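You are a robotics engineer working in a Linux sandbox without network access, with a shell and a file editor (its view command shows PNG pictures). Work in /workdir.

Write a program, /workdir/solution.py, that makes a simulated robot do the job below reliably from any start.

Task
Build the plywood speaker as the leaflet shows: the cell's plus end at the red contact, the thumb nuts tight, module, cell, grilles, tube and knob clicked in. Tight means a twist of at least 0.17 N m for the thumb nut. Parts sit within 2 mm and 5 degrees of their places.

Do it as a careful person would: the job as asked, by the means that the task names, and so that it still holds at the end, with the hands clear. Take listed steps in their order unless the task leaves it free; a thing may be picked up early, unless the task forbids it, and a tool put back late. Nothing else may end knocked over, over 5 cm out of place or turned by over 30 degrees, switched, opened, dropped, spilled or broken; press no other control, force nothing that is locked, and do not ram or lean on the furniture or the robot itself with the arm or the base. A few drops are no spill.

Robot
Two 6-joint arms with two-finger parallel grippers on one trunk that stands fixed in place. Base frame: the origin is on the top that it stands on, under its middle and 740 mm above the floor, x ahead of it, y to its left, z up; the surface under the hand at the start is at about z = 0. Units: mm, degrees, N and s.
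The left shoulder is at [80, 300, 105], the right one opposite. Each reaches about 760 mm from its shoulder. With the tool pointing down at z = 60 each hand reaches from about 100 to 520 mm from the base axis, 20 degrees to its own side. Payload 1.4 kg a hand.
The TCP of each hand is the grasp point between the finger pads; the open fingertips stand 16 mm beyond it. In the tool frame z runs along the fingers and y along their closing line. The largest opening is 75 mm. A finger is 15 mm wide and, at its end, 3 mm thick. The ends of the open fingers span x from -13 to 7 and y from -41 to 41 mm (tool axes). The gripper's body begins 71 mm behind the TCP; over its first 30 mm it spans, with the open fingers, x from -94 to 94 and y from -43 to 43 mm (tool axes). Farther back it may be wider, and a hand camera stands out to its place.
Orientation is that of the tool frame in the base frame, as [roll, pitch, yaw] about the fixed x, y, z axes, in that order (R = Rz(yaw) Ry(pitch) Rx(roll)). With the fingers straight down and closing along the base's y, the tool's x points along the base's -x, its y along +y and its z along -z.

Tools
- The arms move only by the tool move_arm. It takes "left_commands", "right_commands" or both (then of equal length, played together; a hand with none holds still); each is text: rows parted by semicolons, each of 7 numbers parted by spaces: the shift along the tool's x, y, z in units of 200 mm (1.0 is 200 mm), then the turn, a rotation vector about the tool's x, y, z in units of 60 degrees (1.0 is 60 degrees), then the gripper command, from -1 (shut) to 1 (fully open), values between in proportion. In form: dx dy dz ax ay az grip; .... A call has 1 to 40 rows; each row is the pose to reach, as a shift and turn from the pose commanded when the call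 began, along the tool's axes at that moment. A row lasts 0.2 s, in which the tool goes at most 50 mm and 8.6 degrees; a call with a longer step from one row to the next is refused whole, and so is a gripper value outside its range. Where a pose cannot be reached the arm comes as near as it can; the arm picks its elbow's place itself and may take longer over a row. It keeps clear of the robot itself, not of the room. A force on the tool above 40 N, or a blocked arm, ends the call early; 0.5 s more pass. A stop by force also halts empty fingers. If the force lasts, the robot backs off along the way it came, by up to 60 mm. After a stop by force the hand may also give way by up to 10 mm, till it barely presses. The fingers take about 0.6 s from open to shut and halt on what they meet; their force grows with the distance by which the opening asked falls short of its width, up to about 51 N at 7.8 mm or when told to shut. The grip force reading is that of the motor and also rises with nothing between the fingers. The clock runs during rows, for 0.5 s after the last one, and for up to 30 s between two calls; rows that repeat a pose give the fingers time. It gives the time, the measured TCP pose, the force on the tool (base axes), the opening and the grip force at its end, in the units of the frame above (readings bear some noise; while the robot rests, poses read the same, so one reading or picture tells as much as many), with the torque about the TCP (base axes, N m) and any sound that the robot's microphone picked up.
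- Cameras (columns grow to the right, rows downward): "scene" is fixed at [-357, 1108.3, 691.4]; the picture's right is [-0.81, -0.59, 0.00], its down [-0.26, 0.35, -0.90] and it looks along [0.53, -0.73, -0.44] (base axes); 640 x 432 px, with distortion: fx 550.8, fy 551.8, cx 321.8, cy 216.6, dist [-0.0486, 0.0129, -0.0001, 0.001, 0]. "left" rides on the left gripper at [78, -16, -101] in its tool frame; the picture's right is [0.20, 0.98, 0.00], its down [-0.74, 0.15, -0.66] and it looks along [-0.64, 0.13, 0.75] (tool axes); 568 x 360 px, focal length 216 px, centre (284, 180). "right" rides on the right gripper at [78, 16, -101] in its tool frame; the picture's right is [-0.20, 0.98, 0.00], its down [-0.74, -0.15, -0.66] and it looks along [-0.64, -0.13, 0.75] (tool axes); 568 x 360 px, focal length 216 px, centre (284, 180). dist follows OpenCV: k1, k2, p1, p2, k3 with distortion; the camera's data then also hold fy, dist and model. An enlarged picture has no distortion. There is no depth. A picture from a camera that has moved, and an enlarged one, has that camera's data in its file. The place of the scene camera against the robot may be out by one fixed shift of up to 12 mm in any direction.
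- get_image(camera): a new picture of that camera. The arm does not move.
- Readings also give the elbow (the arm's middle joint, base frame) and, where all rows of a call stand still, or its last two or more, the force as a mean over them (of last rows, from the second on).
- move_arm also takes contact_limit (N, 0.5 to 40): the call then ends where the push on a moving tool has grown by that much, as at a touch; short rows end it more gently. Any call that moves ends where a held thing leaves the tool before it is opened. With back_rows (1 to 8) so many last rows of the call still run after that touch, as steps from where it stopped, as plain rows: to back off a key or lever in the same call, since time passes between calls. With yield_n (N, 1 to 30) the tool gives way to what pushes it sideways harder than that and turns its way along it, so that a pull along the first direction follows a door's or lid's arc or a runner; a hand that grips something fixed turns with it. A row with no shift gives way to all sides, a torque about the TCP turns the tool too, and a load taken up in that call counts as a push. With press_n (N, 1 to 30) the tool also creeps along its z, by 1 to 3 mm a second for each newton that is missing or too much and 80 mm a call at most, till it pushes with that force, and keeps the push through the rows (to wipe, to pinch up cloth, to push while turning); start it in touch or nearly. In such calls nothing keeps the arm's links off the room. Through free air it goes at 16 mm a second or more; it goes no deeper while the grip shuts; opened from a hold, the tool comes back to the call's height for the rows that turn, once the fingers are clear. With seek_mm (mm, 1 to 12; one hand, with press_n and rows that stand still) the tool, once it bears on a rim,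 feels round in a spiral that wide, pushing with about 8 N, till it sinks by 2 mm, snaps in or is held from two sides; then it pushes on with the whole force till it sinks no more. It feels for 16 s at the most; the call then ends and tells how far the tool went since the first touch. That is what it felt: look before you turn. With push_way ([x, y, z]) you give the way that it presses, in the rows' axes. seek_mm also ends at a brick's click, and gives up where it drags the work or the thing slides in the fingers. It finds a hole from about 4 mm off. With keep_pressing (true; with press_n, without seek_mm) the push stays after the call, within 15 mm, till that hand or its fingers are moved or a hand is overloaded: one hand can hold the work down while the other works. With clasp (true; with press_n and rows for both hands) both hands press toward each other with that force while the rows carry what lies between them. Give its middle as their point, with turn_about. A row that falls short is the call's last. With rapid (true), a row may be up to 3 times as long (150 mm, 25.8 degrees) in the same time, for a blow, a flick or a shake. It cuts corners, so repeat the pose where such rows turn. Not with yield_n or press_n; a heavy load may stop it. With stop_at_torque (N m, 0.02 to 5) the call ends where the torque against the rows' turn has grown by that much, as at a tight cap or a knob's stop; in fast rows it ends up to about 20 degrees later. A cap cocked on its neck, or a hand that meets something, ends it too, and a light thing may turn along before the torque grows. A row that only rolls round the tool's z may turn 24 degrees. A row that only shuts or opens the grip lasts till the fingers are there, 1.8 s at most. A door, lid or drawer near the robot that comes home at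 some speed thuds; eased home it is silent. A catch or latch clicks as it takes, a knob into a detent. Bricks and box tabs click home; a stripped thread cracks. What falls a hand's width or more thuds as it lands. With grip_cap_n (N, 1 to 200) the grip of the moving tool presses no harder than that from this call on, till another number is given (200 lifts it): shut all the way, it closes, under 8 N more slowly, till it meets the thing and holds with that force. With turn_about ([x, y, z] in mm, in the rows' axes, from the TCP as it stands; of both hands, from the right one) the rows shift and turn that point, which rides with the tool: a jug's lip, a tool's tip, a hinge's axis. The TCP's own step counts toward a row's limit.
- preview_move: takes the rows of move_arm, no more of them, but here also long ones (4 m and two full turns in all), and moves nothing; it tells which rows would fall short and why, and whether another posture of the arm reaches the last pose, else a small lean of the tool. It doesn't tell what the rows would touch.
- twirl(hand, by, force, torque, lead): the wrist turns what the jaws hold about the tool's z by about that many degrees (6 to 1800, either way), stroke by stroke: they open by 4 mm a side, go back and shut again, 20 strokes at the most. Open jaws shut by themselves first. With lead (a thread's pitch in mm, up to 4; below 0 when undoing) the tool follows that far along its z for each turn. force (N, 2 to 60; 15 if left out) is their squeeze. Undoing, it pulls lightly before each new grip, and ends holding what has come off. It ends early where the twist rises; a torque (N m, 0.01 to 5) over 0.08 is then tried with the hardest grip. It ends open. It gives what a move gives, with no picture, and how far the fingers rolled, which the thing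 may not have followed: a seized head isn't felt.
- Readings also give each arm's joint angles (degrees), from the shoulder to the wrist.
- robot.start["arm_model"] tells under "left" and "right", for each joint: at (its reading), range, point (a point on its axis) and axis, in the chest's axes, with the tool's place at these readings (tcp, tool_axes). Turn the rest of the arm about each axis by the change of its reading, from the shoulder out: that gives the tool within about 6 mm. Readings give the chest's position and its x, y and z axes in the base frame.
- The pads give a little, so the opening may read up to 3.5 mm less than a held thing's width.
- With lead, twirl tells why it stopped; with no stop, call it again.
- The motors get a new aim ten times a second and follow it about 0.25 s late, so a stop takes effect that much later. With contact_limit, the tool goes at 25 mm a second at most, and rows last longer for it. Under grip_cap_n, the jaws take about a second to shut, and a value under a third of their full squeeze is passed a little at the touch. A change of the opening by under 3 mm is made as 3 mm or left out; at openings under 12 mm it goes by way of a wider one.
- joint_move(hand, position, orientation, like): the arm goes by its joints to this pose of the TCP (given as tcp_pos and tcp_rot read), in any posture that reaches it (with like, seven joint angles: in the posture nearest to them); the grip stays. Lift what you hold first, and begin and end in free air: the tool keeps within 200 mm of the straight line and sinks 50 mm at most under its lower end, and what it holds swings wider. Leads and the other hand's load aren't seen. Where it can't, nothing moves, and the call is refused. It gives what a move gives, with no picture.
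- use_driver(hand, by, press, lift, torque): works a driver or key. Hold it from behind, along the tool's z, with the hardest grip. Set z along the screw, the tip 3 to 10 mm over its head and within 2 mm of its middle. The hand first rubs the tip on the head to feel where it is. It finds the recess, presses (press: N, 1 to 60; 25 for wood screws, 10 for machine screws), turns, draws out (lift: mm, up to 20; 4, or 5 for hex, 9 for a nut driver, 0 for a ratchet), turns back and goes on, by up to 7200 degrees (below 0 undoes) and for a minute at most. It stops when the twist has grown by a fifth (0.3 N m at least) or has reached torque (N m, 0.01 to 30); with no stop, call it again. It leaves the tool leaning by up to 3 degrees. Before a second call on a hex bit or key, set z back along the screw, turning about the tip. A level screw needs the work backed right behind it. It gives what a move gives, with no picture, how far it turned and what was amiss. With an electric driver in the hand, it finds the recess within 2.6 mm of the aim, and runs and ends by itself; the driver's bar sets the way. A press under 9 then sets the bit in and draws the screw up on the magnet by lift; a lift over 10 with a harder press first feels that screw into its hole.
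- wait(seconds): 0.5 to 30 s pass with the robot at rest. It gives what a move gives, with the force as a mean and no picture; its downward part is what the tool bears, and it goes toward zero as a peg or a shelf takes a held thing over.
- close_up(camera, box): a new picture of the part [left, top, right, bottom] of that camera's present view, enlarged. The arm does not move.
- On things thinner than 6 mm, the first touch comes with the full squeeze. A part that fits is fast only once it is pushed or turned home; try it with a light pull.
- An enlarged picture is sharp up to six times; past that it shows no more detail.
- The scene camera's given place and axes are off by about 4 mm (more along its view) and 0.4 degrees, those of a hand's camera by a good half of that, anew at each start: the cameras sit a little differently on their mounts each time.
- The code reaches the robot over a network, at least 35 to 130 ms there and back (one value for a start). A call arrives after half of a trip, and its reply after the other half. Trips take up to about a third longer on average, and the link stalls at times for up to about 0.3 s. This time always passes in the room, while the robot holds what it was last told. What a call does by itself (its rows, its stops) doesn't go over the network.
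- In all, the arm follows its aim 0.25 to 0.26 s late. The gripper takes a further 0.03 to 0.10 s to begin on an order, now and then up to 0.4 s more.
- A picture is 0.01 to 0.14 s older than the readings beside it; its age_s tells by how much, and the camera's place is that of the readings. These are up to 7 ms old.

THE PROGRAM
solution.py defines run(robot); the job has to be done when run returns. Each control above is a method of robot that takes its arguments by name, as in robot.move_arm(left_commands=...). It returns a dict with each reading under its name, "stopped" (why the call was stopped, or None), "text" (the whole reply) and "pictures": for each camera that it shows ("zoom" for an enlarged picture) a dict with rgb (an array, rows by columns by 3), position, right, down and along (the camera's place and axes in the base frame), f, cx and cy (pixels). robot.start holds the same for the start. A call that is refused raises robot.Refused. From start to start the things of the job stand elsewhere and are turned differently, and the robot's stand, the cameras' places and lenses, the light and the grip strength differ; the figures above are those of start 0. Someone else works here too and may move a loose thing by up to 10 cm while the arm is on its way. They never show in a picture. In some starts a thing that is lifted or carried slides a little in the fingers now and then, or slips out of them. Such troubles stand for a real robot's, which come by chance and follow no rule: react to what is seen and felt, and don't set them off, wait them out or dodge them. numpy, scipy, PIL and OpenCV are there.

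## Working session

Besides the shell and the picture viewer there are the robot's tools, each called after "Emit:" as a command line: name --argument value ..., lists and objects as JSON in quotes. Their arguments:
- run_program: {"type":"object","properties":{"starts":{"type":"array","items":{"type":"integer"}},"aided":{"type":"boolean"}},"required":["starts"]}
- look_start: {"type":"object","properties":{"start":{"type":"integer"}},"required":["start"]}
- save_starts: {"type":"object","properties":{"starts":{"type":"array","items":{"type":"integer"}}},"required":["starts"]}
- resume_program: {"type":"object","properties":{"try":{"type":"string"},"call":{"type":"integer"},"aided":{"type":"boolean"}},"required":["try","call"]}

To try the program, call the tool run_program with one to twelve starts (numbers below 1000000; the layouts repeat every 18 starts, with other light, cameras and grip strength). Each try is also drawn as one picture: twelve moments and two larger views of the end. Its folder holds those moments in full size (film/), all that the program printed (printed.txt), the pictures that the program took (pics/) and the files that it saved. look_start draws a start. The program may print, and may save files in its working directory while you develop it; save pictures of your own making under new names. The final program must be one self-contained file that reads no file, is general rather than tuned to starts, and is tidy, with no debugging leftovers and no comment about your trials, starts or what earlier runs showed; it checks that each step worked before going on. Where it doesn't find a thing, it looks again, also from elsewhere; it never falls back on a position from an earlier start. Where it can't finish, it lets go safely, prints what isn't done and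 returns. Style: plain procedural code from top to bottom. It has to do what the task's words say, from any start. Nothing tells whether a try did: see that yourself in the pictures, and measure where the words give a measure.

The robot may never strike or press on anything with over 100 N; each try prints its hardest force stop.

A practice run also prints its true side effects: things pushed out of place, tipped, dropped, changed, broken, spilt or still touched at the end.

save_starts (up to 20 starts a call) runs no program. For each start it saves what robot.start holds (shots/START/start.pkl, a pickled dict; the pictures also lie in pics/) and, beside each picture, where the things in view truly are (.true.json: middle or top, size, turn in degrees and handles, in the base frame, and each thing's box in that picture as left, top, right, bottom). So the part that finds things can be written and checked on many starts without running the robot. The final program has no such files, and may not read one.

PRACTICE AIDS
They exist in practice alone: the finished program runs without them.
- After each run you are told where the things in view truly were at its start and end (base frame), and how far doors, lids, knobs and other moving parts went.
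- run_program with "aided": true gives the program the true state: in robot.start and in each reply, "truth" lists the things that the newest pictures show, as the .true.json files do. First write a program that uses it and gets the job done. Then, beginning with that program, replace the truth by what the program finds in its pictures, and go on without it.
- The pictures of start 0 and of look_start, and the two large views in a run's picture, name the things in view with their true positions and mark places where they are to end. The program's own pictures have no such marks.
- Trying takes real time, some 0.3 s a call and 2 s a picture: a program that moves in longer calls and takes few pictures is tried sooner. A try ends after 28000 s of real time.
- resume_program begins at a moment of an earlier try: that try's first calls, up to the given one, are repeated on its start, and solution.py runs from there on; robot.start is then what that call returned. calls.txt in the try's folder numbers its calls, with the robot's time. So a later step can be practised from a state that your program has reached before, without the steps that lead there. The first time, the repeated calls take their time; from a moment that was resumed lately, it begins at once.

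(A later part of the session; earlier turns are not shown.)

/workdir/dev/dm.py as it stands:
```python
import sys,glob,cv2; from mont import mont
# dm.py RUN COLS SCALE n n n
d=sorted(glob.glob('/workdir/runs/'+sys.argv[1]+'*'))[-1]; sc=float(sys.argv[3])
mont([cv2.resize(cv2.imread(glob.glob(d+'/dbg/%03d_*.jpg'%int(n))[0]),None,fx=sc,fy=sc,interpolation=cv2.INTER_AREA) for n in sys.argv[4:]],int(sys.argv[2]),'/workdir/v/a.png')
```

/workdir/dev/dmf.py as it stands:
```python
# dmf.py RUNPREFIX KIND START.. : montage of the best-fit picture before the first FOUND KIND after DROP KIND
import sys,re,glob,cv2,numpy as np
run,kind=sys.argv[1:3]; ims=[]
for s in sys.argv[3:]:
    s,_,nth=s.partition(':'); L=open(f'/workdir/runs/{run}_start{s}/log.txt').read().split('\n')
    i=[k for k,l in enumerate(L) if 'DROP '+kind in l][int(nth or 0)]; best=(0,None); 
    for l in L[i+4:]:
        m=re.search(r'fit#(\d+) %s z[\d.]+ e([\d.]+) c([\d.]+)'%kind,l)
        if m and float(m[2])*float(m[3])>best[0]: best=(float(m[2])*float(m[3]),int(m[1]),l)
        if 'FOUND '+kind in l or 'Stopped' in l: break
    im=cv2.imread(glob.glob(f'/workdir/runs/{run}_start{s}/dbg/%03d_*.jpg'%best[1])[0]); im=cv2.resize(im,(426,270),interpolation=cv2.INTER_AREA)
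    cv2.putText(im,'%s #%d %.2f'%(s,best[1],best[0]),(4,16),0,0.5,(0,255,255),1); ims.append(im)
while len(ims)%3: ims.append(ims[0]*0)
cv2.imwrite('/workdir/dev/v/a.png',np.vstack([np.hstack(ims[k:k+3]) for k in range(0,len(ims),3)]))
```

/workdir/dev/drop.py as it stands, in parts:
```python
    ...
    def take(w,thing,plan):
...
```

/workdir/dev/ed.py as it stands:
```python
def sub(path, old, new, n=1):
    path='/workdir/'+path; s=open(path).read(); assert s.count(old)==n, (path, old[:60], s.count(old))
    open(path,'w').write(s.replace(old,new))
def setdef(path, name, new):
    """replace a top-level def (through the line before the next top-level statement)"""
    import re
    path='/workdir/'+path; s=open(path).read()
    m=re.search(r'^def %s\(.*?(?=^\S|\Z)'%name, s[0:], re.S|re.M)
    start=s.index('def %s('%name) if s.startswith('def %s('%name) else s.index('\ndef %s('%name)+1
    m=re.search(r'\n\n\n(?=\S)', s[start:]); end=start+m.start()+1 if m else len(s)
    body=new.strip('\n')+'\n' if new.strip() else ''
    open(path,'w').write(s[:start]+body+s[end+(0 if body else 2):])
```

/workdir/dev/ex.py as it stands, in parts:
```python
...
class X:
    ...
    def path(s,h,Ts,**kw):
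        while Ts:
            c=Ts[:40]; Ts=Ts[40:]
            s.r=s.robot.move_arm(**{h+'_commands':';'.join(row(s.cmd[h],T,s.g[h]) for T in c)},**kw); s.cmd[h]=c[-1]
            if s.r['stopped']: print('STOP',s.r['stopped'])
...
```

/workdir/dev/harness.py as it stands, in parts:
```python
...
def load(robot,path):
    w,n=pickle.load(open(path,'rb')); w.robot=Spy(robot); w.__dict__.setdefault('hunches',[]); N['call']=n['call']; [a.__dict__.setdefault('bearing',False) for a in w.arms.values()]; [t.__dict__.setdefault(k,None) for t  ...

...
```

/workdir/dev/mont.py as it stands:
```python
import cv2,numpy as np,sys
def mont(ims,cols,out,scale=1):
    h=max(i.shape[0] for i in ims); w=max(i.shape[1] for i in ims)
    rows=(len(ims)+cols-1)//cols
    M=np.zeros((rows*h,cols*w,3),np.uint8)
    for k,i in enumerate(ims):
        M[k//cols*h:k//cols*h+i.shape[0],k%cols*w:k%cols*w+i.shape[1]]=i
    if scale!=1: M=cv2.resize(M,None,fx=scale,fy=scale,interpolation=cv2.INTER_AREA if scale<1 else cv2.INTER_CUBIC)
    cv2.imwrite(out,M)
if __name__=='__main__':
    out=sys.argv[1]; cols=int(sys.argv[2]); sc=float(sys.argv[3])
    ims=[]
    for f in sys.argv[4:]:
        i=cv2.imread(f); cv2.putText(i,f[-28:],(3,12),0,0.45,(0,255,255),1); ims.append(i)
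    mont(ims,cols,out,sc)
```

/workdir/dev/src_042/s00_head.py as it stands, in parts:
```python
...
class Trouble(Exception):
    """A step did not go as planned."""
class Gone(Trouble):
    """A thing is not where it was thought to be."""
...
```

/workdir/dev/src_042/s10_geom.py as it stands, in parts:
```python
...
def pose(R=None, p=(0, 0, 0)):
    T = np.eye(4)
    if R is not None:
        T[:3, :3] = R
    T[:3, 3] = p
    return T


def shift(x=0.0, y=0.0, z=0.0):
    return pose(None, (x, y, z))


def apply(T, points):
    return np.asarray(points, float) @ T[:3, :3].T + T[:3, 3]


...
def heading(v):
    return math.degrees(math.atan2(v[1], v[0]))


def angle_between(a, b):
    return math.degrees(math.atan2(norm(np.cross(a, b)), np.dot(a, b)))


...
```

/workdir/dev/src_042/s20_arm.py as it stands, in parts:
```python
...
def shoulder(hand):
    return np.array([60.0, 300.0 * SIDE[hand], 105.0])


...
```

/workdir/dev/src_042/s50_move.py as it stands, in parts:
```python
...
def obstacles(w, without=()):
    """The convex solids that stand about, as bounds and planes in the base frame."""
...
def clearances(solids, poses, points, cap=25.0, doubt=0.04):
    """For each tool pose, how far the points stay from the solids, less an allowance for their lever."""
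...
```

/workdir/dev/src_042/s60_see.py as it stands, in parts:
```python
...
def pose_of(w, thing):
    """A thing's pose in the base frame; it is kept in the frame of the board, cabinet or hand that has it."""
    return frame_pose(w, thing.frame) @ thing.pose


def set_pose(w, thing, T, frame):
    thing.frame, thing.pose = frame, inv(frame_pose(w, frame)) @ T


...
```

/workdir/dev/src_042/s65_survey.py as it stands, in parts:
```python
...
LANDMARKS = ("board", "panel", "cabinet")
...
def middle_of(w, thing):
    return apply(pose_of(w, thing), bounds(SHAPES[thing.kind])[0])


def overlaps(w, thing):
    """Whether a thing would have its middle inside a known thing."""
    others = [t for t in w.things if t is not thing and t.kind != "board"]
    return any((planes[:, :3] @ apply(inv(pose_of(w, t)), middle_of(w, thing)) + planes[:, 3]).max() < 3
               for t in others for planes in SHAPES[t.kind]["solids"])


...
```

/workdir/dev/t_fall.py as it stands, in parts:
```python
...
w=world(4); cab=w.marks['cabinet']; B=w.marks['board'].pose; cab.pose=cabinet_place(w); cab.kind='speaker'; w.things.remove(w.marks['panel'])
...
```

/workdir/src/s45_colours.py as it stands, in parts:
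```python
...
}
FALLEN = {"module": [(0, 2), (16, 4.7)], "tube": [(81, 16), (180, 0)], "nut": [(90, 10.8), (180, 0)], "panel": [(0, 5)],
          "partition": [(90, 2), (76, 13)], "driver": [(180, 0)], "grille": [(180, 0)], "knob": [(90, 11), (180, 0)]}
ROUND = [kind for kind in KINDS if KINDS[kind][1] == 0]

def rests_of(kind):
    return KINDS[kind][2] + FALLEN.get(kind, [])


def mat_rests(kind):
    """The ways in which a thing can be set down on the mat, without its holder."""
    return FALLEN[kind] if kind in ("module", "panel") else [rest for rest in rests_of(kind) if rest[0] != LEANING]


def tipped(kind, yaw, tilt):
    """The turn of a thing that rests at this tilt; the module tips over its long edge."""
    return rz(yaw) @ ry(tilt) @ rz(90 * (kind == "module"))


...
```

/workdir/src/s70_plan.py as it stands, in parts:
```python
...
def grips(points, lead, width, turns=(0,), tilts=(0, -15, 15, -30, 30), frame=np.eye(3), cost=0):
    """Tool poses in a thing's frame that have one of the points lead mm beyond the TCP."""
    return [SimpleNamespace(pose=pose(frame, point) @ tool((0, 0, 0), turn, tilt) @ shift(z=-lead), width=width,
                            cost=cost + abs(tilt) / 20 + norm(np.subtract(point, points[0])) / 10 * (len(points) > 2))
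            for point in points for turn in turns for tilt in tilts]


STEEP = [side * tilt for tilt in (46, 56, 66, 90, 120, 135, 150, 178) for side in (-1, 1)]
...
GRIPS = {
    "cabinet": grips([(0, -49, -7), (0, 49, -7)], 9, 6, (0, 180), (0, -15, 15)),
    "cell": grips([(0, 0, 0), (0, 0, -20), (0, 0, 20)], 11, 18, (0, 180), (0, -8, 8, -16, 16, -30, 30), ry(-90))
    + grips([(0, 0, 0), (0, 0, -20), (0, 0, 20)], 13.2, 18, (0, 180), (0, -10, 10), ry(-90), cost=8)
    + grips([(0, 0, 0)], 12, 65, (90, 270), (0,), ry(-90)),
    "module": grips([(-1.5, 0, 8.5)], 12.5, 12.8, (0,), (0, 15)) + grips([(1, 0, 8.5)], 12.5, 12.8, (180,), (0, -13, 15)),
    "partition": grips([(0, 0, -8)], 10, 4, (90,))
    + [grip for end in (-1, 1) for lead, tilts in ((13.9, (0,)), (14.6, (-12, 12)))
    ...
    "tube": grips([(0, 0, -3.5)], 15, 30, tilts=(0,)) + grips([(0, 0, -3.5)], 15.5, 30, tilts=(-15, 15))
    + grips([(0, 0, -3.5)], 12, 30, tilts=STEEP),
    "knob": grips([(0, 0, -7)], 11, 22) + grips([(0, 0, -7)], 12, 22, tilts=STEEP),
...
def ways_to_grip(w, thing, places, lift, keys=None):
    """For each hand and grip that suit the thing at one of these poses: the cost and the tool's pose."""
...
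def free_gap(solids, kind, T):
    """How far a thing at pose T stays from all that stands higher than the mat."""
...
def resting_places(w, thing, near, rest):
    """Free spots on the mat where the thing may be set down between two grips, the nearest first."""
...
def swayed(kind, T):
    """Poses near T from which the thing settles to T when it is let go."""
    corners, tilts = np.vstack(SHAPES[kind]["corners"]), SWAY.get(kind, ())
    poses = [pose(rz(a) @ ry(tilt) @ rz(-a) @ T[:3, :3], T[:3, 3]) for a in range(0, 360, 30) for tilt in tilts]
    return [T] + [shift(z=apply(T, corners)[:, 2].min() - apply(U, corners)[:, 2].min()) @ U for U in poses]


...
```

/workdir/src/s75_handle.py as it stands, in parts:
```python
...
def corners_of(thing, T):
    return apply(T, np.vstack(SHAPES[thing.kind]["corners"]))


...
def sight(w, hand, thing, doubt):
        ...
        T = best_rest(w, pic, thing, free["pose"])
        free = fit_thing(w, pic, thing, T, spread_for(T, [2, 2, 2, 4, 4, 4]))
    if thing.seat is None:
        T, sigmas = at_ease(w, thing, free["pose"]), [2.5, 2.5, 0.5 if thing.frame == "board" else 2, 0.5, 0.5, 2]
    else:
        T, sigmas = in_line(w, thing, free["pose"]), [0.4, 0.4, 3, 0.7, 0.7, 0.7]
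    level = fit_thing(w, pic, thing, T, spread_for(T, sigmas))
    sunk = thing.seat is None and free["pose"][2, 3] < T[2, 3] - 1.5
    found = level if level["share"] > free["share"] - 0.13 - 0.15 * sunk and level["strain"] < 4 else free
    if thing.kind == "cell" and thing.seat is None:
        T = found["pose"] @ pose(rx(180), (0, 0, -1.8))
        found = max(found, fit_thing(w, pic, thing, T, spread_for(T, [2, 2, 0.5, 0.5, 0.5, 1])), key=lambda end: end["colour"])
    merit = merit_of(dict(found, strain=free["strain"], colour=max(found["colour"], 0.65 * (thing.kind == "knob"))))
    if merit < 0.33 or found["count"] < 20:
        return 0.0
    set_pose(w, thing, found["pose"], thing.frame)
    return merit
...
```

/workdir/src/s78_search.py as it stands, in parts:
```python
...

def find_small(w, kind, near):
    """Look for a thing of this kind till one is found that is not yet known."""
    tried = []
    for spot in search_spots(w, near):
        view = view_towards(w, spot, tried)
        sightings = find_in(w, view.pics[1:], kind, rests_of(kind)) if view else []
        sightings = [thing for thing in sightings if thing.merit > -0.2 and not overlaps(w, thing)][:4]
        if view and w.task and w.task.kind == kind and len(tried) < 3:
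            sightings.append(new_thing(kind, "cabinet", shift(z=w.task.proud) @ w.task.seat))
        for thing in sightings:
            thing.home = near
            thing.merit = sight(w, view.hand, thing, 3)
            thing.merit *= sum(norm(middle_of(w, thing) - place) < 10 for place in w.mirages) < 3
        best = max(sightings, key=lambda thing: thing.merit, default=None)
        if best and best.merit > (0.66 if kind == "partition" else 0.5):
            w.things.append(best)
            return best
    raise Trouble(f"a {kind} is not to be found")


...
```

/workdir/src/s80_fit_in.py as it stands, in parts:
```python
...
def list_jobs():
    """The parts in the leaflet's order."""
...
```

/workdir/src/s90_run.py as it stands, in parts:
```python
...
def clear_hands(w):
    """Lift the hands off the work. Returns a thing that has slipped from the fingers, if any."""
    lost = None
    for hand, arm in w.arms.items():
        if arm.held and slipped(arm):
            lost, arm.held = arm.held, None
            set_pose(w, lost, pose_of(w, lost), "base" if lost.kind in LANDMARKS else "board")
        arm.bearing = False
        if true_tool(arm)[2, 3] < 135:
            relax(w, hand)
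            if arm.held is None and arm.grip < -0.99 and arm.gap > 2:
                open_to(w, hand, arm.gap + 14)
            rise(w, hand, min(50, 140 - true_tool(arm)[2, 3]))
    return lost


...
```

```bash
cd /workdir && grep -n "a.png" dev/dm.py dev/mont.py; ls -d v dev/v 2>&1; sed -i "s#/workdir/dev/v/a.png#/workdir/v/a.png#" dev/dmf.py; python3 dev/dmf.py 046 module 78 79 80 82 84
```

```text
dev/dm.py:4:mont([cv2.resize(cv2.imread(glob.glob(d+'/dbg/%03d_*.jpg'%int(n))[0]),None,fx=sc,fy=sc,interpolation=cv2.INTER_AREA) for n in sys.argv[4:]],int(sys.argv[2]),'/workdir/v/a.png')
ls: cannot access 'dev/v': No such file or directory
v
```

View /workdir/v/a.png

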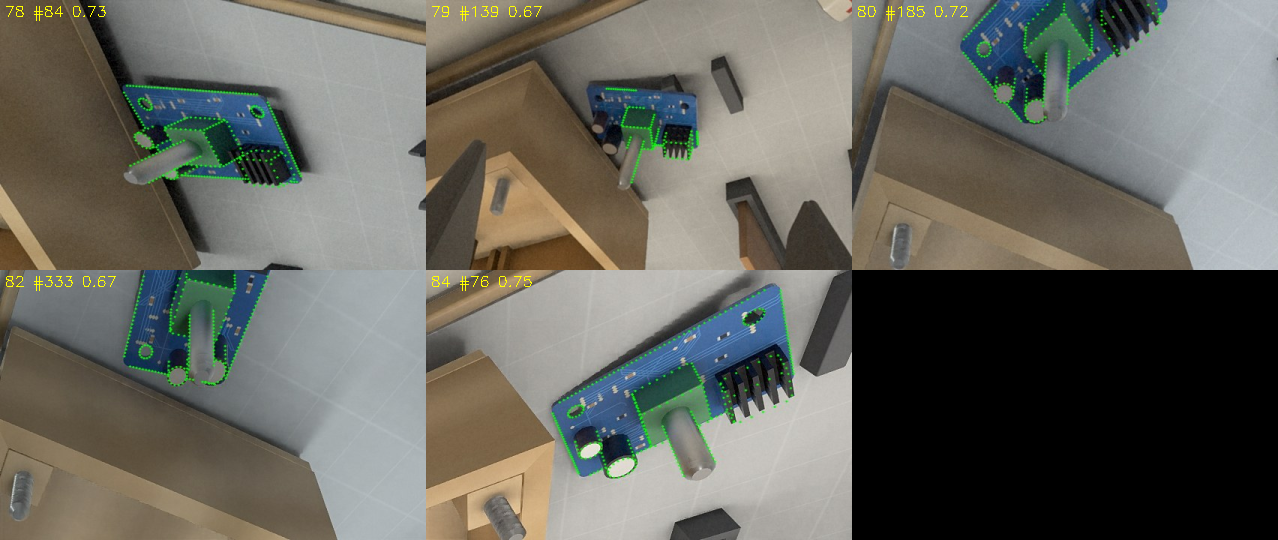

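```bash
cd /workdir && show(){ echo "== $1 $2"; awk -v k="DROP $2" -v n="${3:-1}" 'index($0,k){c++} c>=n' runs/046_start$1/log.txt | grep -E "DROP|PRINT|FOUND|PLAN|FINAL|=====" | cut -c1-105 | head -${4:-8}; }; show 79 panel 1 12; show 81 panel 1 9; show 82 panel 1 10; show 78 driver 2 12; show 81 driver 1 12; show 83 driver 1 8; show 84 driver 1 14;
```

```text
== 79 panel
[992] DROP panel (410.8 -35.6 50.3)
[999] PRINT trouble: the panel has slipped from the fingers
[1008] FOUND panel (309.7 -0.4 105.9) -90.8
[1008] PLAN panel (310 -0 106) right cost 7.3 lean 13 stop None t=1047
[1011] PRINT trouble: the panel is not where it was
[1017] FOUND panel (313.2 -4.4 110.7) -90.8
[1017] PLAN panel (313 -4 111) right cost 13.7 lean 12 stop None t=1062
[1019] PRINT trouble: the panel is not where it was
[1025] FOUND panel (314.1 -3.2 111.4) -91.4
[1025] PLAN panel (314 -3 111) right cost 20.2 lean 12 stop None t=1071
[1027] PRINT trouble: the panel is not where it was
[1033] FOUND panel (311.6 -7.4 114.9) -91.9
== 81 panel
[187] DROP panel (405.4 75.1 55.4)
[191] PRINT trouble: the panel has slipped from the fingers
[199] FOUND panel (404.8 74.9 26.2) -89.4
[199] PLAN panel (405 75 26) left cost 2.8 lean 1 stop None t=250
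[210] PRINT trouble: stopped in row 5 (left hand): the held thing left the tool; the commanded pose is no
[219] FOUND panel (386.9 78.4 97.7) -89.1
[219] PLAN panel (387 78 98) left cost 7.1 lean 3 stop None t=271
[221] PRINT trouble: the panel is not where it was
[227] FOUND panel (378.3 76.1 97.8) -89.4
== 82 panel
[1050] DROP panel (353.5 28.1 52.5)
[1057] PRINT trouble: the panel has slipped from the fingers
[1066] FOUND panel (251.8 38.8 102.3) -84.2
[1066] PLAN panel (252 39 102) left cost 3.8 lean 3 stop None t=1247
[1069] PRINT trouble: the panel is not where it was
[1076] FOUND panel (260.3 40.5 101.0) -84.3
[1076] PLAN panel (260 40 101) left cost 7.4 lean 13 stop None t=1265
[1079] PRINT trouble: the panel is not where it was
[1086] FOUND panel (264.2 42.2 102.1) -85.2
[1086] PLAN panel (264 42 102) left cost 13.6 lean 14 stop None t=1283
== 78 driver
[718] DROP driver (524.5 263.6 65.4)
[722] PRINT trouble: the driver has slipped from the fingers
[739] FOUND driver (298.6 -510.8 34.4) tilt 15 merit 0.70
[739] PRINT trouble: the driver is not where it was
[787] FOUND driver (566.2 270.8 0.0) tilt 180 merit 0.60
[787] PLAN driver (566 271 0) left cost 167.3 lean 30 stop (302 236 11) t=1068
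[810] PLAN driver (300 236 11) left cost 165.6 lean 1 stop (302 236 11) t=1134
[835] PLAN driver (303 235 11) left cost 165.6 lean 1 stop (302 236 11) t=1167
[855] PLAN driver (301 236 11) left cost 165.6 lean 1 stop (302 235 11) t=1196
[875] PLAN driver (302 236 11) left cost 165.6 lean 1 stop (302 235 11) t=1225
[895] PLAN driver (303 235 11) left cost 165.6 lean 1 stop (302 235 11) t=1259
[915] PLAN driver (302 235 11) left cost 165.6 lean 1 stop (302 235 11) t=1288
== 81 driver
[457] DROP driver (466.4 429.1 73.5)
[462] PRINT trouble: the driver has slipped from the fingers
[479] FOUND driver (450.9 275.4 45.6) tilt 0 merit 0.69
[479] PLAN driver (451 275 46) left cost 1.6 lean 0 stop None t=781
[492] PRINT trouble: stopped in row 6 (left hand): the held thing left the tool; the commanded pose is no
[507] FOUND driver (400.8 235.4 11.4) tilt 179 merit 0.64
[507] PLAN driver (401 235 11) left cost 218.7 lean 2 stop (374 215 11) t=831
[521] PRINT trouble: the driver is not seen in the fingers
[526] PRINT trouble: the driver is not seen in the fingers
[531] PRINT trouble: the driver is not seen in the fingers
[536] PRINT trouble: out of reach
[541] PRINT trouble: the driver is not seen in the fingers
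== 83 driver
[265] DROP driver (430.1 176.4 85.0)
[270] PRINT trouble: the driver has slipped from the fingers
[312] FOUND driver (77.5 257.2 25.6) tilt 87 merit 0.62
[312] PRINT trouble: the driver is not where it was
[349] FOUND driver (78.0 216.9 31.5) tilt 87 merit 0.63
[349] PLAN driver (78 217 32) right cost 49.1 lean 40 stop (357 118 37) t=514
[350] PRINT trouble: the arm cannot get there
[350] PLAN driver (78 217 32) right cost 49.2 lean 40 stop (357 118 37) t=556
== 84 driver
[1057] DROP driver (442.4 217.2 75.4)
[1062] PRINT trouble: the driver has slipped from the fingers
[1112] FOUND driver (81.9 -332.5 18.8) tilt 90 merit 0.56
[1112] PRINT trouble: the driver is not where it was
[1227] FOUND driver (460.9 273.8 32.2) tilt 86 merit 0.71
[1227] PLAN driver (461 274 32) left cost 37.8 lean 7 stop (367 126 37) t=1428
[1235] PRINT trouble: the driver is not where it was
[1301] FOUND driver (401.3 -424.0 28.1) tilt 52 merit 0.65
[1301] PRINT trouble: the driver is not where it was
[1368] FOUND driver (212.3 -127.4 35.4) tilt 62 merit 0.50
[1368] PLAN driver (212 -127 35) right cost 50.2 lean 33 stop (396 -119 37) t=1741
[1371] PRINT trouble: the driver is not where it was
[1491] FOUND driver (461.4 273.0 32.9) tilt 86 merit 0.73
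[1491] PLAN driver (461 273 33) left cost 38.0 lean 7 stop (367 126 37) t=2027
```

```bash
cd /workdir && show(){ echo "== $1 $2"; awk -v k="DROP $2" -v n="${3:-1}" 'index($0,k){c++} c>=n' runs/046_start$1/log.txt | grep -E "DROP|PRINT|FOUND|PLAN|FINAL|=====" | cut -c1-105 | head -${4:-8}; }; show 78 grille 2 8; show 81 grille 2 6;  show 83 grille 2 11; show 78 tube 1 10; show 81 tube 1 7; show 84 tube 1 7; show 83 tube 1 11; show 80 tube 1 7; show 78 knob 1 8; sed -n '/^def take_view/,/^def survey/p;/^def evidence_for/,/^def adopt/p' src/s65_survey.py
```

```text
== 78 grille
[2227] DROP grille (426.8 -390.9 54.1)
[2232] PRINT trouble: the grille has slipped from the fingers
[2260] FOUND grille (55.6 293.6 -0.1) tilt 180 merit 0.50
[2260] PRINT trouble: the grille is not where it was
[2337] FOUND grille (55.5 285.2 0.8) tilt 174 merit 0.51
[2337] PRINT trouble: the grille is not where it was
[2351] FOUND grille (461.5 220.9 14.8) tilt 34 merit 0.50
[2351] PRINT trouble: the grille is not where it was
== 81 grille
[1079] DROP grille (249.5 22.5 81.3)
[1083] PRINT trouble: the grille has slipped from the fingers
[1107] FOUND grille (310.1 -367.0 -4.9) tilt 158 merit 0.92
[1107] PRINT trouble: the grille is not where it was
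[1130] FOUND grille (266.3 -380.3 3.2) tilt 161 merit 0.71
[1130] PRINT trouble: the grille is not where it was
== 83 grille
[518] DROP grille (472.7 -307.4 63.5)
[523] PRINT trouble: the grille has slipped from the fingers
[550] FOUND grille (240.6 -466.6 8.7) tilt 163 merit 0.93
[550] PRINT trouble: the grille is not where it was
[572] FOUND grille (239.1 -468.1 7.3) tilt 162 merit 0.96
[572] PRINT trouble: the grille is not where it was
[594] FOUND grille (237.0 -466.3 7.9) tilt 162 merit 0.97
[594] PRINT trouble: the grille is not where it was
[645] FOUND grille (472.6 -307.4 21.1) tilt 0 merit 0.81
[645] PLAN grille (473 -307 21) right cost 4.0 lean 0 stop None t=1057
[685] FINAL grille (-0.05 0.15 -0.05)(0.2 -0.1 -0.0)
== 78 tube
[2780] DROP tube (339.1 -281.5 78.6)
[2785] PRINT trouble: the tube has slipped from the fingers
[2854] FOUND tube (342.8 -324.3 11.3) tilt 180 merit 0.63
[2854] PLAN tube (343 -324 11) right cost 205.9 lean 2 stop (332 -185 11) t=3904
[2881] PLAN tube (331 -184 11) right cost 205.5 lean 2 stop (332 -185 11) t=3970
[2909] PLAN tube (331 -186 11) right cost 205.5 lean 2 stop (332 -185 11) t=4011
[2941] PLAN tube (332 -184 11) right cost 205.5 lean 2 stop (332 -185 11) t=4059
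[2968] PLAN tube (330 -185 11) right cost 205.5 lean 2 stop (332 -185 11) t=4106
[2999] PLAN tube (331 -186 11) right cost 205.5 lean 2 stop (332 -185 11) t=4151
[3025] PLAN tube (332 -184 11) right cost 205.5 lean 2 stop (332 -185 11) t=4191
== 81 tube
[1454] DROP tube (361.2 -149.6 91.7)
[1459] PRINT trouble: the tube has slipped from the fingers
[1500] FOUND tube (417.4 -156.1 11.5) tilt 180 merit 0.64
[1500] PLAN tube (417 -156 11) right cost 205.5 lean 2 stop (373 -212 11) t=2386
[1534] PLAN tube (373 -212 11) right cost 205.5 lean 2 stop (373 -212 11) t=2456
[1560] PLAN tube (373 -211 11) right cost 205.5 lean 2 stop (373 -212 11) t=2490
[1586] PLAN tube (373 -212 11) right cost 205.5 lean 2 stop (373 -212 11) t=2526
== 84 tube
[2836] DROP tube (341.3 -183.5 78.9)
[2841] PRINT trouble: the tube has slipped from the fingers
[2855] FOUND tube (383.6 -172.9 11.1) tilt 180 merit 0.59
[2855] PLAN tube (384 -173 11) right cost 205.5 lean 2 stop (336 -259 11) t=3916
[2884] PLAN tube (336 -259 11) right cost 205.5 lean 2 stop (306 -294 11) t=3978
[2915] PLAN tube (306 -295 11) right cost 205.5 lean 2 stop (306 -294 11) t=4020
[2941] PLAN tube (305 -295 11) right cost 205.5 lean 2 stop (306 -294 11) t=4054
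== 83 tube
[878] DROP tube (338.6 -225.0 76.9)
[883] PRINT trouble: the tube has slipped from the fingers
[952] FOUND tube (335.9 -275.5 27.6) tilt 81 merit 0.85
[952] PLAN tube (336 -276 28) right cost 27.5 lean 29 stop (360 -128 41) t=1487
[965] PRINT trouble: the fingers do not get to the tube
[967] PLAN tube (335 -278 27) right cost 29.2 lean 34 stop (360 -128 41) t=1538
[989] PLAN tube (351 -133 41) right cost 2.8 lean 0 stop None t=1574
[1036] FINAL tube (0.21 -0.29 1.49)(0.3 -0.2 0.0)
== 80 tube
[2375] DROP tube (299.4 -157.7 86.1)
[2380] PRINT trouble: the tube has slipped from the fingers
[2420] FOUND tube (299.7 -127.3 27.2) tilt 80 merit 0.72
[2420] PLAN tube (300 -127 27) left cost 25.1 lean 35 stop (285 29 41) t=3260
[2449] PLAN tube (289 33 41) left cost 1.2 lean 0 stop None t=3312
[2495] FINAL tube (-0.16 0.10 0.26)(0.4 -0.3 -0.0)
== 78 knob
[2594] DROP knob (332.3 -380.4 66.4)
[2599] PRINT trouble: the knob has slipped from the fingers
[2732] FOUND knob (332.8 -379.7 27.8) tilt 0 merit 0.83
[2732] PLAN knob (333 -380 28) right cost 0.9 lean 0 stop None t=3745
[2768] FINAL knob (0.56 0.38 -0.91)(0.1 0.2 -0.0)
[2768] ===== tube t=3804 wall 5619
[2768] PLAN tube (341 -285 41) right cost 2.0 lean 0 stop None t=3804
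[2780] DROP tube (339.1 -281.5 78.6)
def evidence_for(w, pics, thing):
    """What all the pictures that should show the thing say for it (above 0) or against it."""
    T, shape, total = pose_of(w, thing), SHAPES[thing.kind], 0.0
    for pic in pics:
        guess = inv(pic["camera"]) @ T
        shown = len(visible_edges(pic, shape, guess, blockers(w, pic, shape, guess, thing))[0])
        if shown > 40:
            found = fit_thing(w, pic, thing, T, spread_for(T, [2.5, 2.5, 1.5, 1.5, 1.5, 3]))
            total += min(shown / 120, 1) * (merit_of(found) - 0.52)
    return total


def headings(kind, T):
    """Pose T and, for a squat thing on its side, whose colours hardly tell which way it points, turns of it."""
    middle = apply(T, bounds(SHAPES[kind])[0])
    squat = kind not in ("cell", "partition") and abs(T[2, 2]) < 0.7
    return [pose(rz(a), middle) @ shift(*-middle) @ T for a in ((0, -18, 18, -36, 36) if squat else (0,))]


def find_in(w, pics, kind, rests):
    """Things of this kind that the pictures show and that are not yet known, the surest first."""
    sightings, distinct = [], []
    for pic in pics:
        for T in scan_small(w, pic, kind, rests):
            thing = new_thing(kind)
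            found = max((fit_thing(w, pic, thing, U, spread_for(U, [4, 4, 1.5, 2.5, 2.5, 8])) for U in headings(kind, T)), key=merit_of)
            set_pose(w, thing, found["pose"], "board")
            sightings.append((merit_of(found) * min(found["count"], 250) ** 0.3, thing))
    for _, thing in sorted(sightings, key=lambda sighting: -sighting[0]):
        gaps = [norm(middle_of(w, thing) - middle_of(w, other)) for other in distinct]
        if min(gaps, default=99) > 5 and sum(gap < 20 for gap in gaps) < 2 and len(distinct) < KINDS[kind][0] * 2 + 5:
            distinct.append(thing)
            thing.merit = evidence_for(w, pics, thing)
    return sorted(distinct, key=lambda thing: -thing.merit)


def adopt(w, sightings):
def take_view(w, hand):
    arm, wide = w.arms[hand], take_picture(w, hand)
    if arm.balance is None:
        arm.balance = wide["balance"] = white_balance(wide)
    return SimpleNamespace(hand=hand, reading=w.reading, play=arm.play,
                           pics=[wide] + [take_picture(w, hand, box) for box in TILES])


def survey(w):
```

```bash
cd /workdir
grep -E "^\[(51[5-9]|52[01])\].*(driver|open_to|held)" runs/046_start81/log.txt | cut -c1-120 | head -12; grep -E "^\[(12[23][0-9])\].*(driver|best_rest)" runs/046_start84/log.txt | cut -c1-120 | tail -9;  grep -B6 -m1 "FOUND grille (240" runs/046_start83/log.txt | cut -c1-120; grep -n -A9 "^def \(driver\|tube\|grille\|nut\|knob\)_shape" src/s40_shapes.py | grep -v "^--" | cut -d- -f2- | grep -v "^$" | grep -v "return s\|new_shape" | cut -c1-140
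```

```text
[516] open_to 0 gap 30.4 force 54
[518]  fit#502 driver z3.2 e0.85 c1.00 n23 s0.6 d (-0.0 -0.5 -0.1) (0.2 -0.1 -0.0)
[518] held (-0.6 -0.1 39.0) z (-0.040 -0.001 0.999) gap 30.4
[521]  fit#506 driver z3.2 e0.00 c0.50 n0 s0.0 d (0.0 -0.0 0.0) (0.0 -0.0 0.0)
[521]  fit#507 driver z3.2 e0.00 c0.50 n0 s0.0 d (0.0 -0.0 0.0) (0.0 -0.0 0.0)
[521]  fit#508 driver z3.2 e0.00 c0.50 n0 s0.0 d (0.0 -0.0 0.0) (0.0 -0.0 0.0)
[521]  fit#509 driver z3.2 e0.00 c0.50 n0 s0.0 d (0.0 -0.0 0.0) (0.0 -0.0 0.0)
[521] PRINT trouble: the driver is not seen in the fingers
[1231] fit#876 driver z3.5 e0.63 c0.98 n123 s3.3 d (-4.0 -12.5 2.5) (0.9 -0.7 -1.1)
[1231] best_rest tilt 85 -> 85
[1231] fit#877 driver z3.5 e0.63 c0.98 n123 s1.2 d (-0.3 -0.4 1.5) (0.0 -0.0 0.0)
[1231] fit#878 driver z3.5 e0.27 c0.80 n73 s1.8 d (1.3 0.5 -0.0) (0.4 0.9 -2.5)
[1235] fit#880 driver z3.5 e0.54 c0.97 n110 s0.6 d (0.1 0.1 0.9) (0.2 -0.2 0.3)
[1235] best_rest tilt 85 -> 85
[1235] fit#881 driver z3.5 e0.54 c0.97 n110 s0.2 d (-0.1 -0.1 0.2) (0.0 -0.0 0.0)
[1235] fit#882 driver z3.5 e0.27 c0.87 n48 s3.3 d (7.6 1.3 0.2) (-0.5 0.1 0.8)
[1235] PRINT trouble: the driver is not where it was
[548]  fit#404 grille z3.6 e0.70 c1.00 n297 s1.5 d (2.2 2.2 -0.2) (-0.1 -0.4 -0.1)
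[549]  fit#405 speaker z1.0 e0.86 c1.00 n323 s1.4 d (-0.1 -0.2 -0.8) (0.2 0.1 -0.0)
[549]  fit#406 board z1.0 e0.76 c0.86 n417 s2.7 d (-0.3 -0.1 1.2) (0.0 0.6 0.0)
[550]  fit#407 speaker z2.8 e0.88 c1.00 n130 s0.5 d (0.0 -0.0 -0.1) (-0.0 -0.1 -0.0)
[550]  fit#408 grille z2.8 e0.15 c0.35 n66 s4.9 d (-5.7 -3.3 -2.5) (1.8 16.0 0.0)
[550]  fit#409 grille z2.8 e0.08 c0.20 n32 s2.1 d (0.3 0.2 -3.2) (0.1 0.1 -0.0)
[550] FOUND grille (240.6 -466.6 8.7) tilt 163 merit 0.93
```

```bash
cd /workdir && sed -n '/^def round_shape/,/^def module_shape/p;/^SHAPES/,$p' src/s40_shapes.py | cut -c1-170 | head -50; n=$(grep -B40 -m1 "FOUND grille (240" runs/046_start83/log.txt | grep -oE "fit#[0-9]+ grille z[0-9.]+ e0.9" | head -1 | grep -oE "[0-9]+" | head -1); echo $n; python3 - <<EOF
import glob,cv2,numpy as np
ims=[cv2.resize(cv2.imread(glob.glob(f'/workdir/runs/046_start{s}/dbg/%03d_*.jpg'%n)[0]),(426,270),interpolation=cv2.INTER_AREA) for s,n in ((81,502),(84,876),(83,$n))]
cv2.imwrite('/workdir/v/a.png',np.hstack(ims))
EOF
```

```text
SHAPES = {
    "board": board_shape(),
    "cabinet": cabinet_shape(False),
    "speaker": cabinet_shape(True),
    "panel": panel_shape(),
    "module": module_shape(),
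    "partition": partition_shape(),
    "cell": turned_shape([(30.5, 9.1), (-32.3, 9.1)], [(30.5, 9.1), (14, 9.1), (-32.3, 9.1)], 1.0),
    "nut": turned_shape([(0, 10.3), (-0.8, 11), (-9.3, 11), (-9.3, 6), (-15, 6)],
                        [(0, 10.3), (0, 2.75), (-9.3, 11), (-15, 6), (-15, 2.75)], 1.0),
    "driver": turned_shape([(0, 25.9), (-5.9, 25.9), (-5.9, 21), (-22, 16), (-34, 16)],
                           [(0, 25.9), (-5.9, 25.9), (0, 22.3), (-0.4, 18.9), (-22, 16), (-34, 16)], 2.0),
    "grille": turned_shape([(0, 29.5), (-10, 29.5)],
                           [(0, 29.5), (0, 29.45), (-9.7, 29.5), (0, 26.6), (0, 22.4), (0, 15.2), (0, 9.6)], 2.0),
    "tube": turned_shape([(0, 15), (-7, 15), (-7, 11.2), (-30, 11.2)], [(0, 15), (-7, 15), (0, 8.9)], 1.0),
    "knob": turned_shape([(0, 9.5), (-1.5, 11), (-16.5, 11)], [(0, 9.5), (-1.5, 11), (-16.5, 11)], 1.0),
}
388
```

View /workdir/v/a.png

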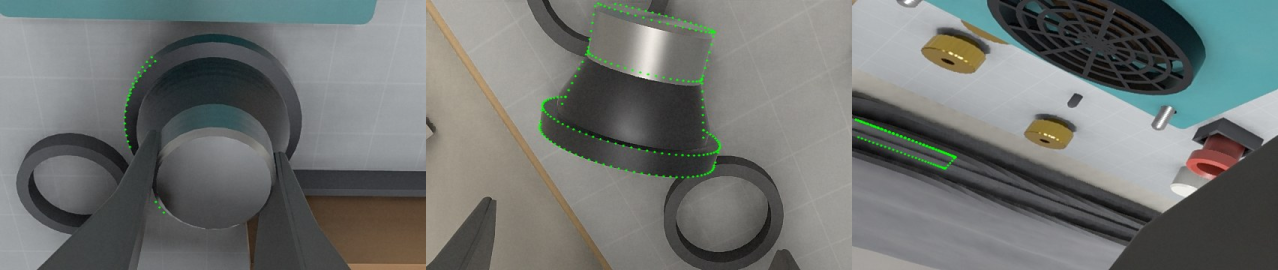

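```bash
cd /workdir && export OMP_NUM_THREADS=1 && python3 - <<'EOF'
import sys; sys.path.insert(0,'/workdir/dev')
from ed import *
sub('src/s70_plan.py','''(180,), (0, -13, 15)),''','''(180,), (0, -13, 15))
    + grips([(0, 0, 28)], 11, 6, range(0, 360, 45), (0, -15, 15), cost=9),''')
sub('src/s70_plan.py','''    + grips([(0, 0, -3.5)], 12, 30, tilts=STEEP),''','''    + grips([(0, 0, -3.5)], 12, 30, tilts=STEEP[:8]) + grips([(0, 0, -20)], 11, 22.4, tilts=STEEP[8:]),''')
sub('src/s45_colours.py','"nut": [(90, 10.8), (180, 0)], "panel": [(0, 5)],\n          "partition"','"nut": [(49, 14.4), (90, 10.8), (180, 0)],\n          "panel": [(0, 5)], "partition"')
sub('src/s45_colours.py','"grille": [(180, 0)], "knob"','"grille": [(180, 0)],\n          "knob"')
sub('src/s70_plan.py','''    return [T] + [shift(z=apply''','''    poses += [T @ pose(ry(30))] if kind in ("driver", "tube") and abs(T[2, 2]) < 0.5 else []
    return [T] + [shift(z=apply''')
sub('src/s75_handle.py','''if level["share"] > free["share"] - 0.13 - 0.15 * sunk and''','''if level["share"] > free["share"] - 0.13 - 0.15 * sunk * (level["share"] > 0.45) and''')
sub('src/s90_run.py','''            lost, arm.held = arm.held, None
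            set_pose(w, lost, pose_of(w, lost), "base" if lost.kind in LANDMARKS else "board")
''','''            lost, arm.held = arm.held, None
            T, level = pose_of(w, lost), w.marks["board"].pose[2, 3] + rests_of(lost.kind)[0][1]
            set_pose(w, lost, pose(rz(heading(T[:3, 0])), [*T[:2, 3], level]), "base" if lost.kind in LANDMARKS else "board")
''')
sub('src/s78_search.py','''def find_small(w, kind, near):''','''def may_lie_there(w, thing):
    """Whether a sighting stands clear of the table, the arms' feet and all else that is known to be there."""
    middle, lowest = middle_of(w, thing), corners_of(thing, pose_of(w, thing))[:, 2].min()
    on_foot = (np.abs(np.abs(middle[:2]) - shoulder("left")[:2]) < [37, 95]).all()
    return lowest > -5 and not on_foot and clearances(obstacles(w), shift(*middle)[None], np.zeros((1, 3)))[0] > 0


def find_small(w, kind, near):''')
sub('src/s78_search.py','if thing.merit > -0.2 and not overlaps(w, thing)][:4]','if thing.merit > -0.2 and not overlaps(w, thing) and may_lie_there(w, thing)][:4]')
EOF
cat dev/t_fall.py; sed -n '/^def overlaps/,/^def evid/p' src/s65_survey.py; sed -n '/^def scan_small/,$p' src/s60_see.py
```

```text
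from t_plan import *
w=world(4); cab=w.marks['cabinet']; B=w.marks['board'].pose; cab.pose=cabinet_place(w); cab.kind='speaker'; w.things.remove(w.marks['panel'])
for kind,S,lift in SEATS[5:6]+SEATS[9:10]+SEATS[13:]:
    th=[t for t in w.things if t.kind==kind][0]; s=kind
    for rest in rests_of(kind)[1:]:
        for yaw,xy in ((0,(-20,-120)),(70,(60,-100)),(200,(30,90))):
            th.pose=pose(rz(yaw)@ry(rest[0]),(*xy,rest[1])); t0=time.time()
            try:
                s+=' %d:'%rest[0]
                for _ in range(5):
                    p=plan_move(w,th,[cab.pose@S],lift); s+='%s%.0f>%s'%(p.hand[0],p.cost,'-' if p.stops is None else '%.0f'%angle_between(p.stops[0][:3,2],[0,0,1]))
                    if p.stops is None: break
                    set_pose(w,th,p.stops[0],'board')
            except Trouble as e: s+=' %d:X%s'%(rest[0],type(e).__name__[0])
            s+='(%.0fs)'%(time.time()-t0)
    print(s,flush=True)
def overlaps(w, thing):
    """Whether a thing would have its middle inside a known thing."""
    others = [t for t in w.things if t is not thing and t.kind != "board"]
    return any((planes[:, :3] @ apply(inv(pose_of(w, t)), middle_of(w, thing)) + planes[:, 3]).max() < 3
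               for t in others for planes in SHAPES[t.kind]["solids"])


def evidence_for(w, pics, thing):
def scan_small(w, pic, kind, rests):
    """Poses on the mat or table at which the picture has this kind's colours, the best first."""
    shape, main = SHAPES[kind], SHAPES[kind]["patches"][0][0]
    middle, radius = bounds(shape)
    unseen = covered(w, pic, [k for k in SHAPES if k != "board"])
    if main == "wood":
        blot(pic, unseen, apply(w.marks["board"].pose, frame_points(158, 358, -4, 4)), 8)
    if main == "dark":
        bars = [(x, y + side, z) for x in range(-48, 49, 4) for y in (200, 260) for side in (-4, 4) for z in (2, 9)]
        blot(pic, unseen, apply(w.marks["board"].pose, bars), 4)
    maps = masked_maps(pic, shape, unseen)
    from_main = cv2.distanceTransform((cv2.blur(maps[main], (5, 5)) < 0.5).astype(np.uint8), cv2.DIST_L2, 3)
    grid = ground_grid(w, (60, 620, -560, 600), 3 if radius < 25 else 4)
    grid = grid[apply(inv(w.marks["board"].pose), grid)[:, 0] < 225]
    ways = np.array([rz(a)[:, 0] for a in range(0, 360, 30)])
    results = []
    for tilt, height in rests:
        places = np.c_[grid[:, :2], ground_height(w, grid[:, :2], tilt) + height]
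        places = places[np.isfinite(places[:, 2])]
        centres = apply(inv(pic["camera"]), places + [0, 0, (tipped(kind, 0, tilt) @ middle)[2]])
        gaps = look_up(pic, from_main, centres) * centres[:, 2] / pic["f"]
        places = places[(gaps >= 0) & (gaps < 12) & (centres[:, 2] > 0)]
        turn = 360 if tilt % 180 else KINDS[kind][1]
        for yaw in np.arange(0, max(turn, 1), 15 if turn < 360 or tilt != LEANING else 45) if len(places) else ():
            R = tipped(kind, yaw, tilt)
            match, shown, full = colour_votes(pic, shape, maps, R, places)
            scores = match / np.maximum(shown, 0.8 * np.maximum(full, 1))
            top = np.flatnonzero(scores > 0.6)
            outline = apply(inv(pic["camera"]), places[top, None] + np.vstack(shape["corners"])[::2] @ R.T)
            outmost = np.argmax(outline / outline[..., 2:] @ ways.T, axis=1)
            halo = np.take_along_axis(outline, outmost[..., None], axis=1) + 4 * ways
            scores = scores[top] - 0.6 * look_up(pic, maps[main], halo).clip(0, 1).mean(1)
            results += [(scores[k], pose(R, places[top[k]])) for k in np.argsort(-scores)[:40] if scores[k] > 0.55]
    best = []
    for score, T in sorted(results, key=lambda result: -result[0]):
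        rivals = [U for _, U in best if norm(U[:2, 3] - T[:2, 3]) < radius]
        if len(best) < 8 and len(rivals) < 2 and all(norm(to_vector(inv(U) @ T)[3:]) > 17 for U in rivals):
            best.append((score, T))
    return [T for _, T in best]
```

```bash
cd /workdir && export OMP_NUM_THREADS=1 && python3 - <<'EOF'
import sys; sys.path.insert(0,'/workdir/dev')
from ed import *
setdef('src/s70_plan.py','plan_move','''def plans_by_a_stop(w, thing, takes, puts, near):
    """Plans that set the thing down upright on its way, to be taken anew as its place needs it."""
    plans = []
    for stop in itertools.islice(resting_places(w, thing, near, mat_rests(thing.kind)[0]), 150):
        second = min([way[0] + puts[key][0] for key, way in ways_to_grip(w, thing, [stop], 12, puts).items()], default=0)
        if second:
            stops = swayed(thing.kind, stop)
            plans += [(takes[key][0] + way[0] + second + 10, key, stops)
                      for key, way in ways_to_grip(w, thing, stops, 12, takes).items()]
        if len({id(plan[2]) for plan in plans}) > 11:
            break
    return plans


def plans_to_better(w, thing, takes, rest):
    """Plans that only get the thing to this way of resting, at a spot where it is easier to take."""
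    here, plans = pose_of(w, thing), []
    near = np.array([300, np.clip(here[1, 3], -200, 200)])
    for stop in itertools.islice(resting_places(w, thing, near, rest), 0, 330, 3):
        ways = ways_to_grip(w, thing, swayed(thing.kind, stop), 12, takes) if norm(stop - here) > 15 else {}
        onward = ways_to_grip(w, thing, [stop], 12) if ways else {}
        rest_of_way = min([way[0] + 20 * GRIPS[thing.kind][key[1]].cost for key, way in onward.items()], default=999)
        plans += [(takes[key][0] + way[0] + rest_of_way, key, swayed(thing.kind, stop)) for key, way in ways.items()]
        if len({id(plan[2]) for plan in plans}) > 11:
            break
    return plans


def plan_move(w, thing, goals, lift):
    """The hand, grip and tool pose for taking a thing, and the poses of a stop on its way if it needs one."""
    here = pose_of(w, thing)
    takes = ways_to_grip(w, thing, [here], 12)
    puts = ways_to_grip(w, thing, goals, lift)
    if not takes:
        raise Gone(thing)
    if not puts:
        raise Trouble(f"no grip reaches the {thing.kind}'s place")
    plans = [(takes[key][0] + puts[key][0], key, None) for key in takes if key in puts]
    if thing.kind == "partition":
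        plans = plans or [(way[0], key, None) for key, way in takes.items()]
    elif min([plan[0] for plan in plans], default=np.inf) > 14:
        plans += plans_by_a_stop(w, thing, takes, puts, (here[:3, 3] + goals[0][:3, 3]) / 2)
    for rest in sorted(mat_rests(thing.kind)):
        if not plans and rest[0] < angle_between(here[:3, 2], [0, 0, 1]) + 15:
            plans = plans_to_better(w, thing, takes, rest)
    if not plans:
        raise Trouble(f"no way to take the {thing.kind} to its place")
    cost, key, stops = min(plans, key=lambda plan: plan[0])
    return SimpleNamespace(hand=key[0], grip=GRIPS[thing.kind][key[1]], tool=takes[key][1], stops=stops, cost=cost)
''')
EOF
cat > dev/t_fall.py <<'EOF'
# t_fall.py RUN_STATE KIND N : chains of plans for a thing fallen near where it was
from lib import *
import sys
for spec in sys.argv[3:]:
  w,n=pickle.load(open(f'/workdir/runs/{spec}.pkl','rb')); kind=sys.argv[1]; B=w.marks['board'].pose; cab=w.marks['cabinet']
  for a in w.arms.values(): a.held=None
  job=[j for j in list_jobs() if j.kind==kind][0]; th=[t for t in w.things if t.kind==kind and not t.done][0]; home=apply(inv(B),pose_of(w,th)[:3,3]); rng=np.random.default_rng(1); th.shunned=[]
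  for rest in sorted(set(rests_of(kind))):
    if rest[0]==LEANING: continue
    s='%s %s:'%(kind,rest); k=0
    while k<int(sys.argv[2]):
        th.frame='board'; th.pose=pose(tipped(kind,rng.uniform(0,360),rest[0]),(*(home[:2]+rng.normal(0,35,2)),rest[1]))
        if free_gap(obstacles(w,[th]),kind,pose_of(w,th))<1 or abs(th.pose[0,3])>150 or abs(th.pose[1,3])>350: continue
        k+=1; t0=time.time(); s+=' '
        try:
            for _ in range(5):
                p=plan_move(w,th,[cab.pose@job.seat],job.entry+4); s+='%s%.0f>%s'%(p.hand[0],p.cost,'-' if p.stops is None else '%.0f'%angle_between(p.stops[0][:3,2],[0,0,1]))
                if p.stops is None: break
                set_pose(w,th,p.stops[0],'board')
        except Trouble as e: s+='X%s'%type(e).__name__[0]
        s+='(%.0fs)'%(time.time()-t0)
    print(s,flush=True)
EOF
cd dev; (timeout 550 python3 t_fall.py tube 5 046_start78/state_drop_tube; timeout 200 python3 t_fall.py module 14 046_start79/state_drop_module 046_start82/state_drop_module) > /tmp/a.txt 2>&1 & timeout 560 python3 t_fall.py driver 5 046_start78/state_drop_driver; wait; cat /tmp/a.txt
```

```text
driver (0, 34): l17>0r6>-(1s) l17>0r6>-(1s) l18>0r6>-(1s) l17>0r6>-(1s) l17>0r6>-(1s)
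driver (69, 26): l27>0r6>-(1s) l29>0r6>-(1s) l32>0r6>-(1s) l26>0r6>-(1s) l28>0r5>-(1s)
driver (180, 0): l59>69r24>0r5>-(4s) l59>69r24>0r5>-(4s) l59>69r24>0r5>-(4s) l58>69r24>0r5>-(4s) l59>69r24>0r5>-(4s)
tube (0, 30): r2>-(0s) r2>-(0s) r2>-(0s) r2>-(0s) r2>-(0s)
tube (81, 16): r62>81r26>0r2>-(3s) r26>0r2>-(1s) r27>0r2>-(1s) r26>0r2>-(1s) r26>0r2>-(1s)
tube (180, 0): r77>81l27>0r2>-(4s) r77>81l27>0r2>-(4s) r77>81l27>0r2>-(4s) r77>81l27>0r2>-(4s) r77>81l27>0r2>-(4s)
module (0, 2): l6>-(0s) l20>-(1s) l26>-(1s) l6>-(0s) l8>-(0s) l6>-(0s) l17>0l7>-(1s) l3>-(0s) l3>-(0s) l2>-(0s) l5>-(0s) l9>-(0s) l4>-(0s) l6>-(0s)
module (0, 10): l2>-(0s) l3>-(0s) l2>-(0s) l1>-(0s) l19>0l7>-(1s) l1>-(0s) l6>-(0s) l3>-(0s) l2>-(0s) l25>-(1s) l20>-(1s) l1>-(0s) l1>-(0s) l1>-(0s)
module (16, 4.7): l23>0l7>-(1s) l9>-(0s) l22>-(1s) l20>0l1>-(1s) l12>-(0s) l7>-(0s) l23>-(1s) l19>0l1>-(1s) l22>-(1s) l22>-(1s) l21>0l1>-(1s) l22>-(1s) r29>-(2s) l21>0l7>-(1s)
module (0, 2): l40>0l6>-(1s) l7>-(0s) l45>0l1>-(1s) XG(0s) l25>-(1s) l23>-(1s) l29>-(1s) l30>-(1s) l19>-(1s) l18>-(1s) l1>-(0s) l20>-(1s) l6>-(0s) l23>-(1s)
module (0, 10): l1>-(0s) l19>-(1s) l7>-(0s) l1>-(0s) l39>0l6>-(1s) l18>0l6>-(2s) l16>-(1s) l17>0l1>-(2s) l10>-(0s) l4>-(0s) l1>-(0s) l1>-(0s) l12>-(0s) l22>-(1s)
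module (16, 4.7): l25>-(1s) l27>-(1s) l21>-(1s) XG(0s) l4>-(0s) l37>-(1s) l23>-(1s) l23>-(1s) XG(0s) l4>-(0s) l25>-(1s) l4>-(0s) l22>-(1s) l24>-(1s)
```

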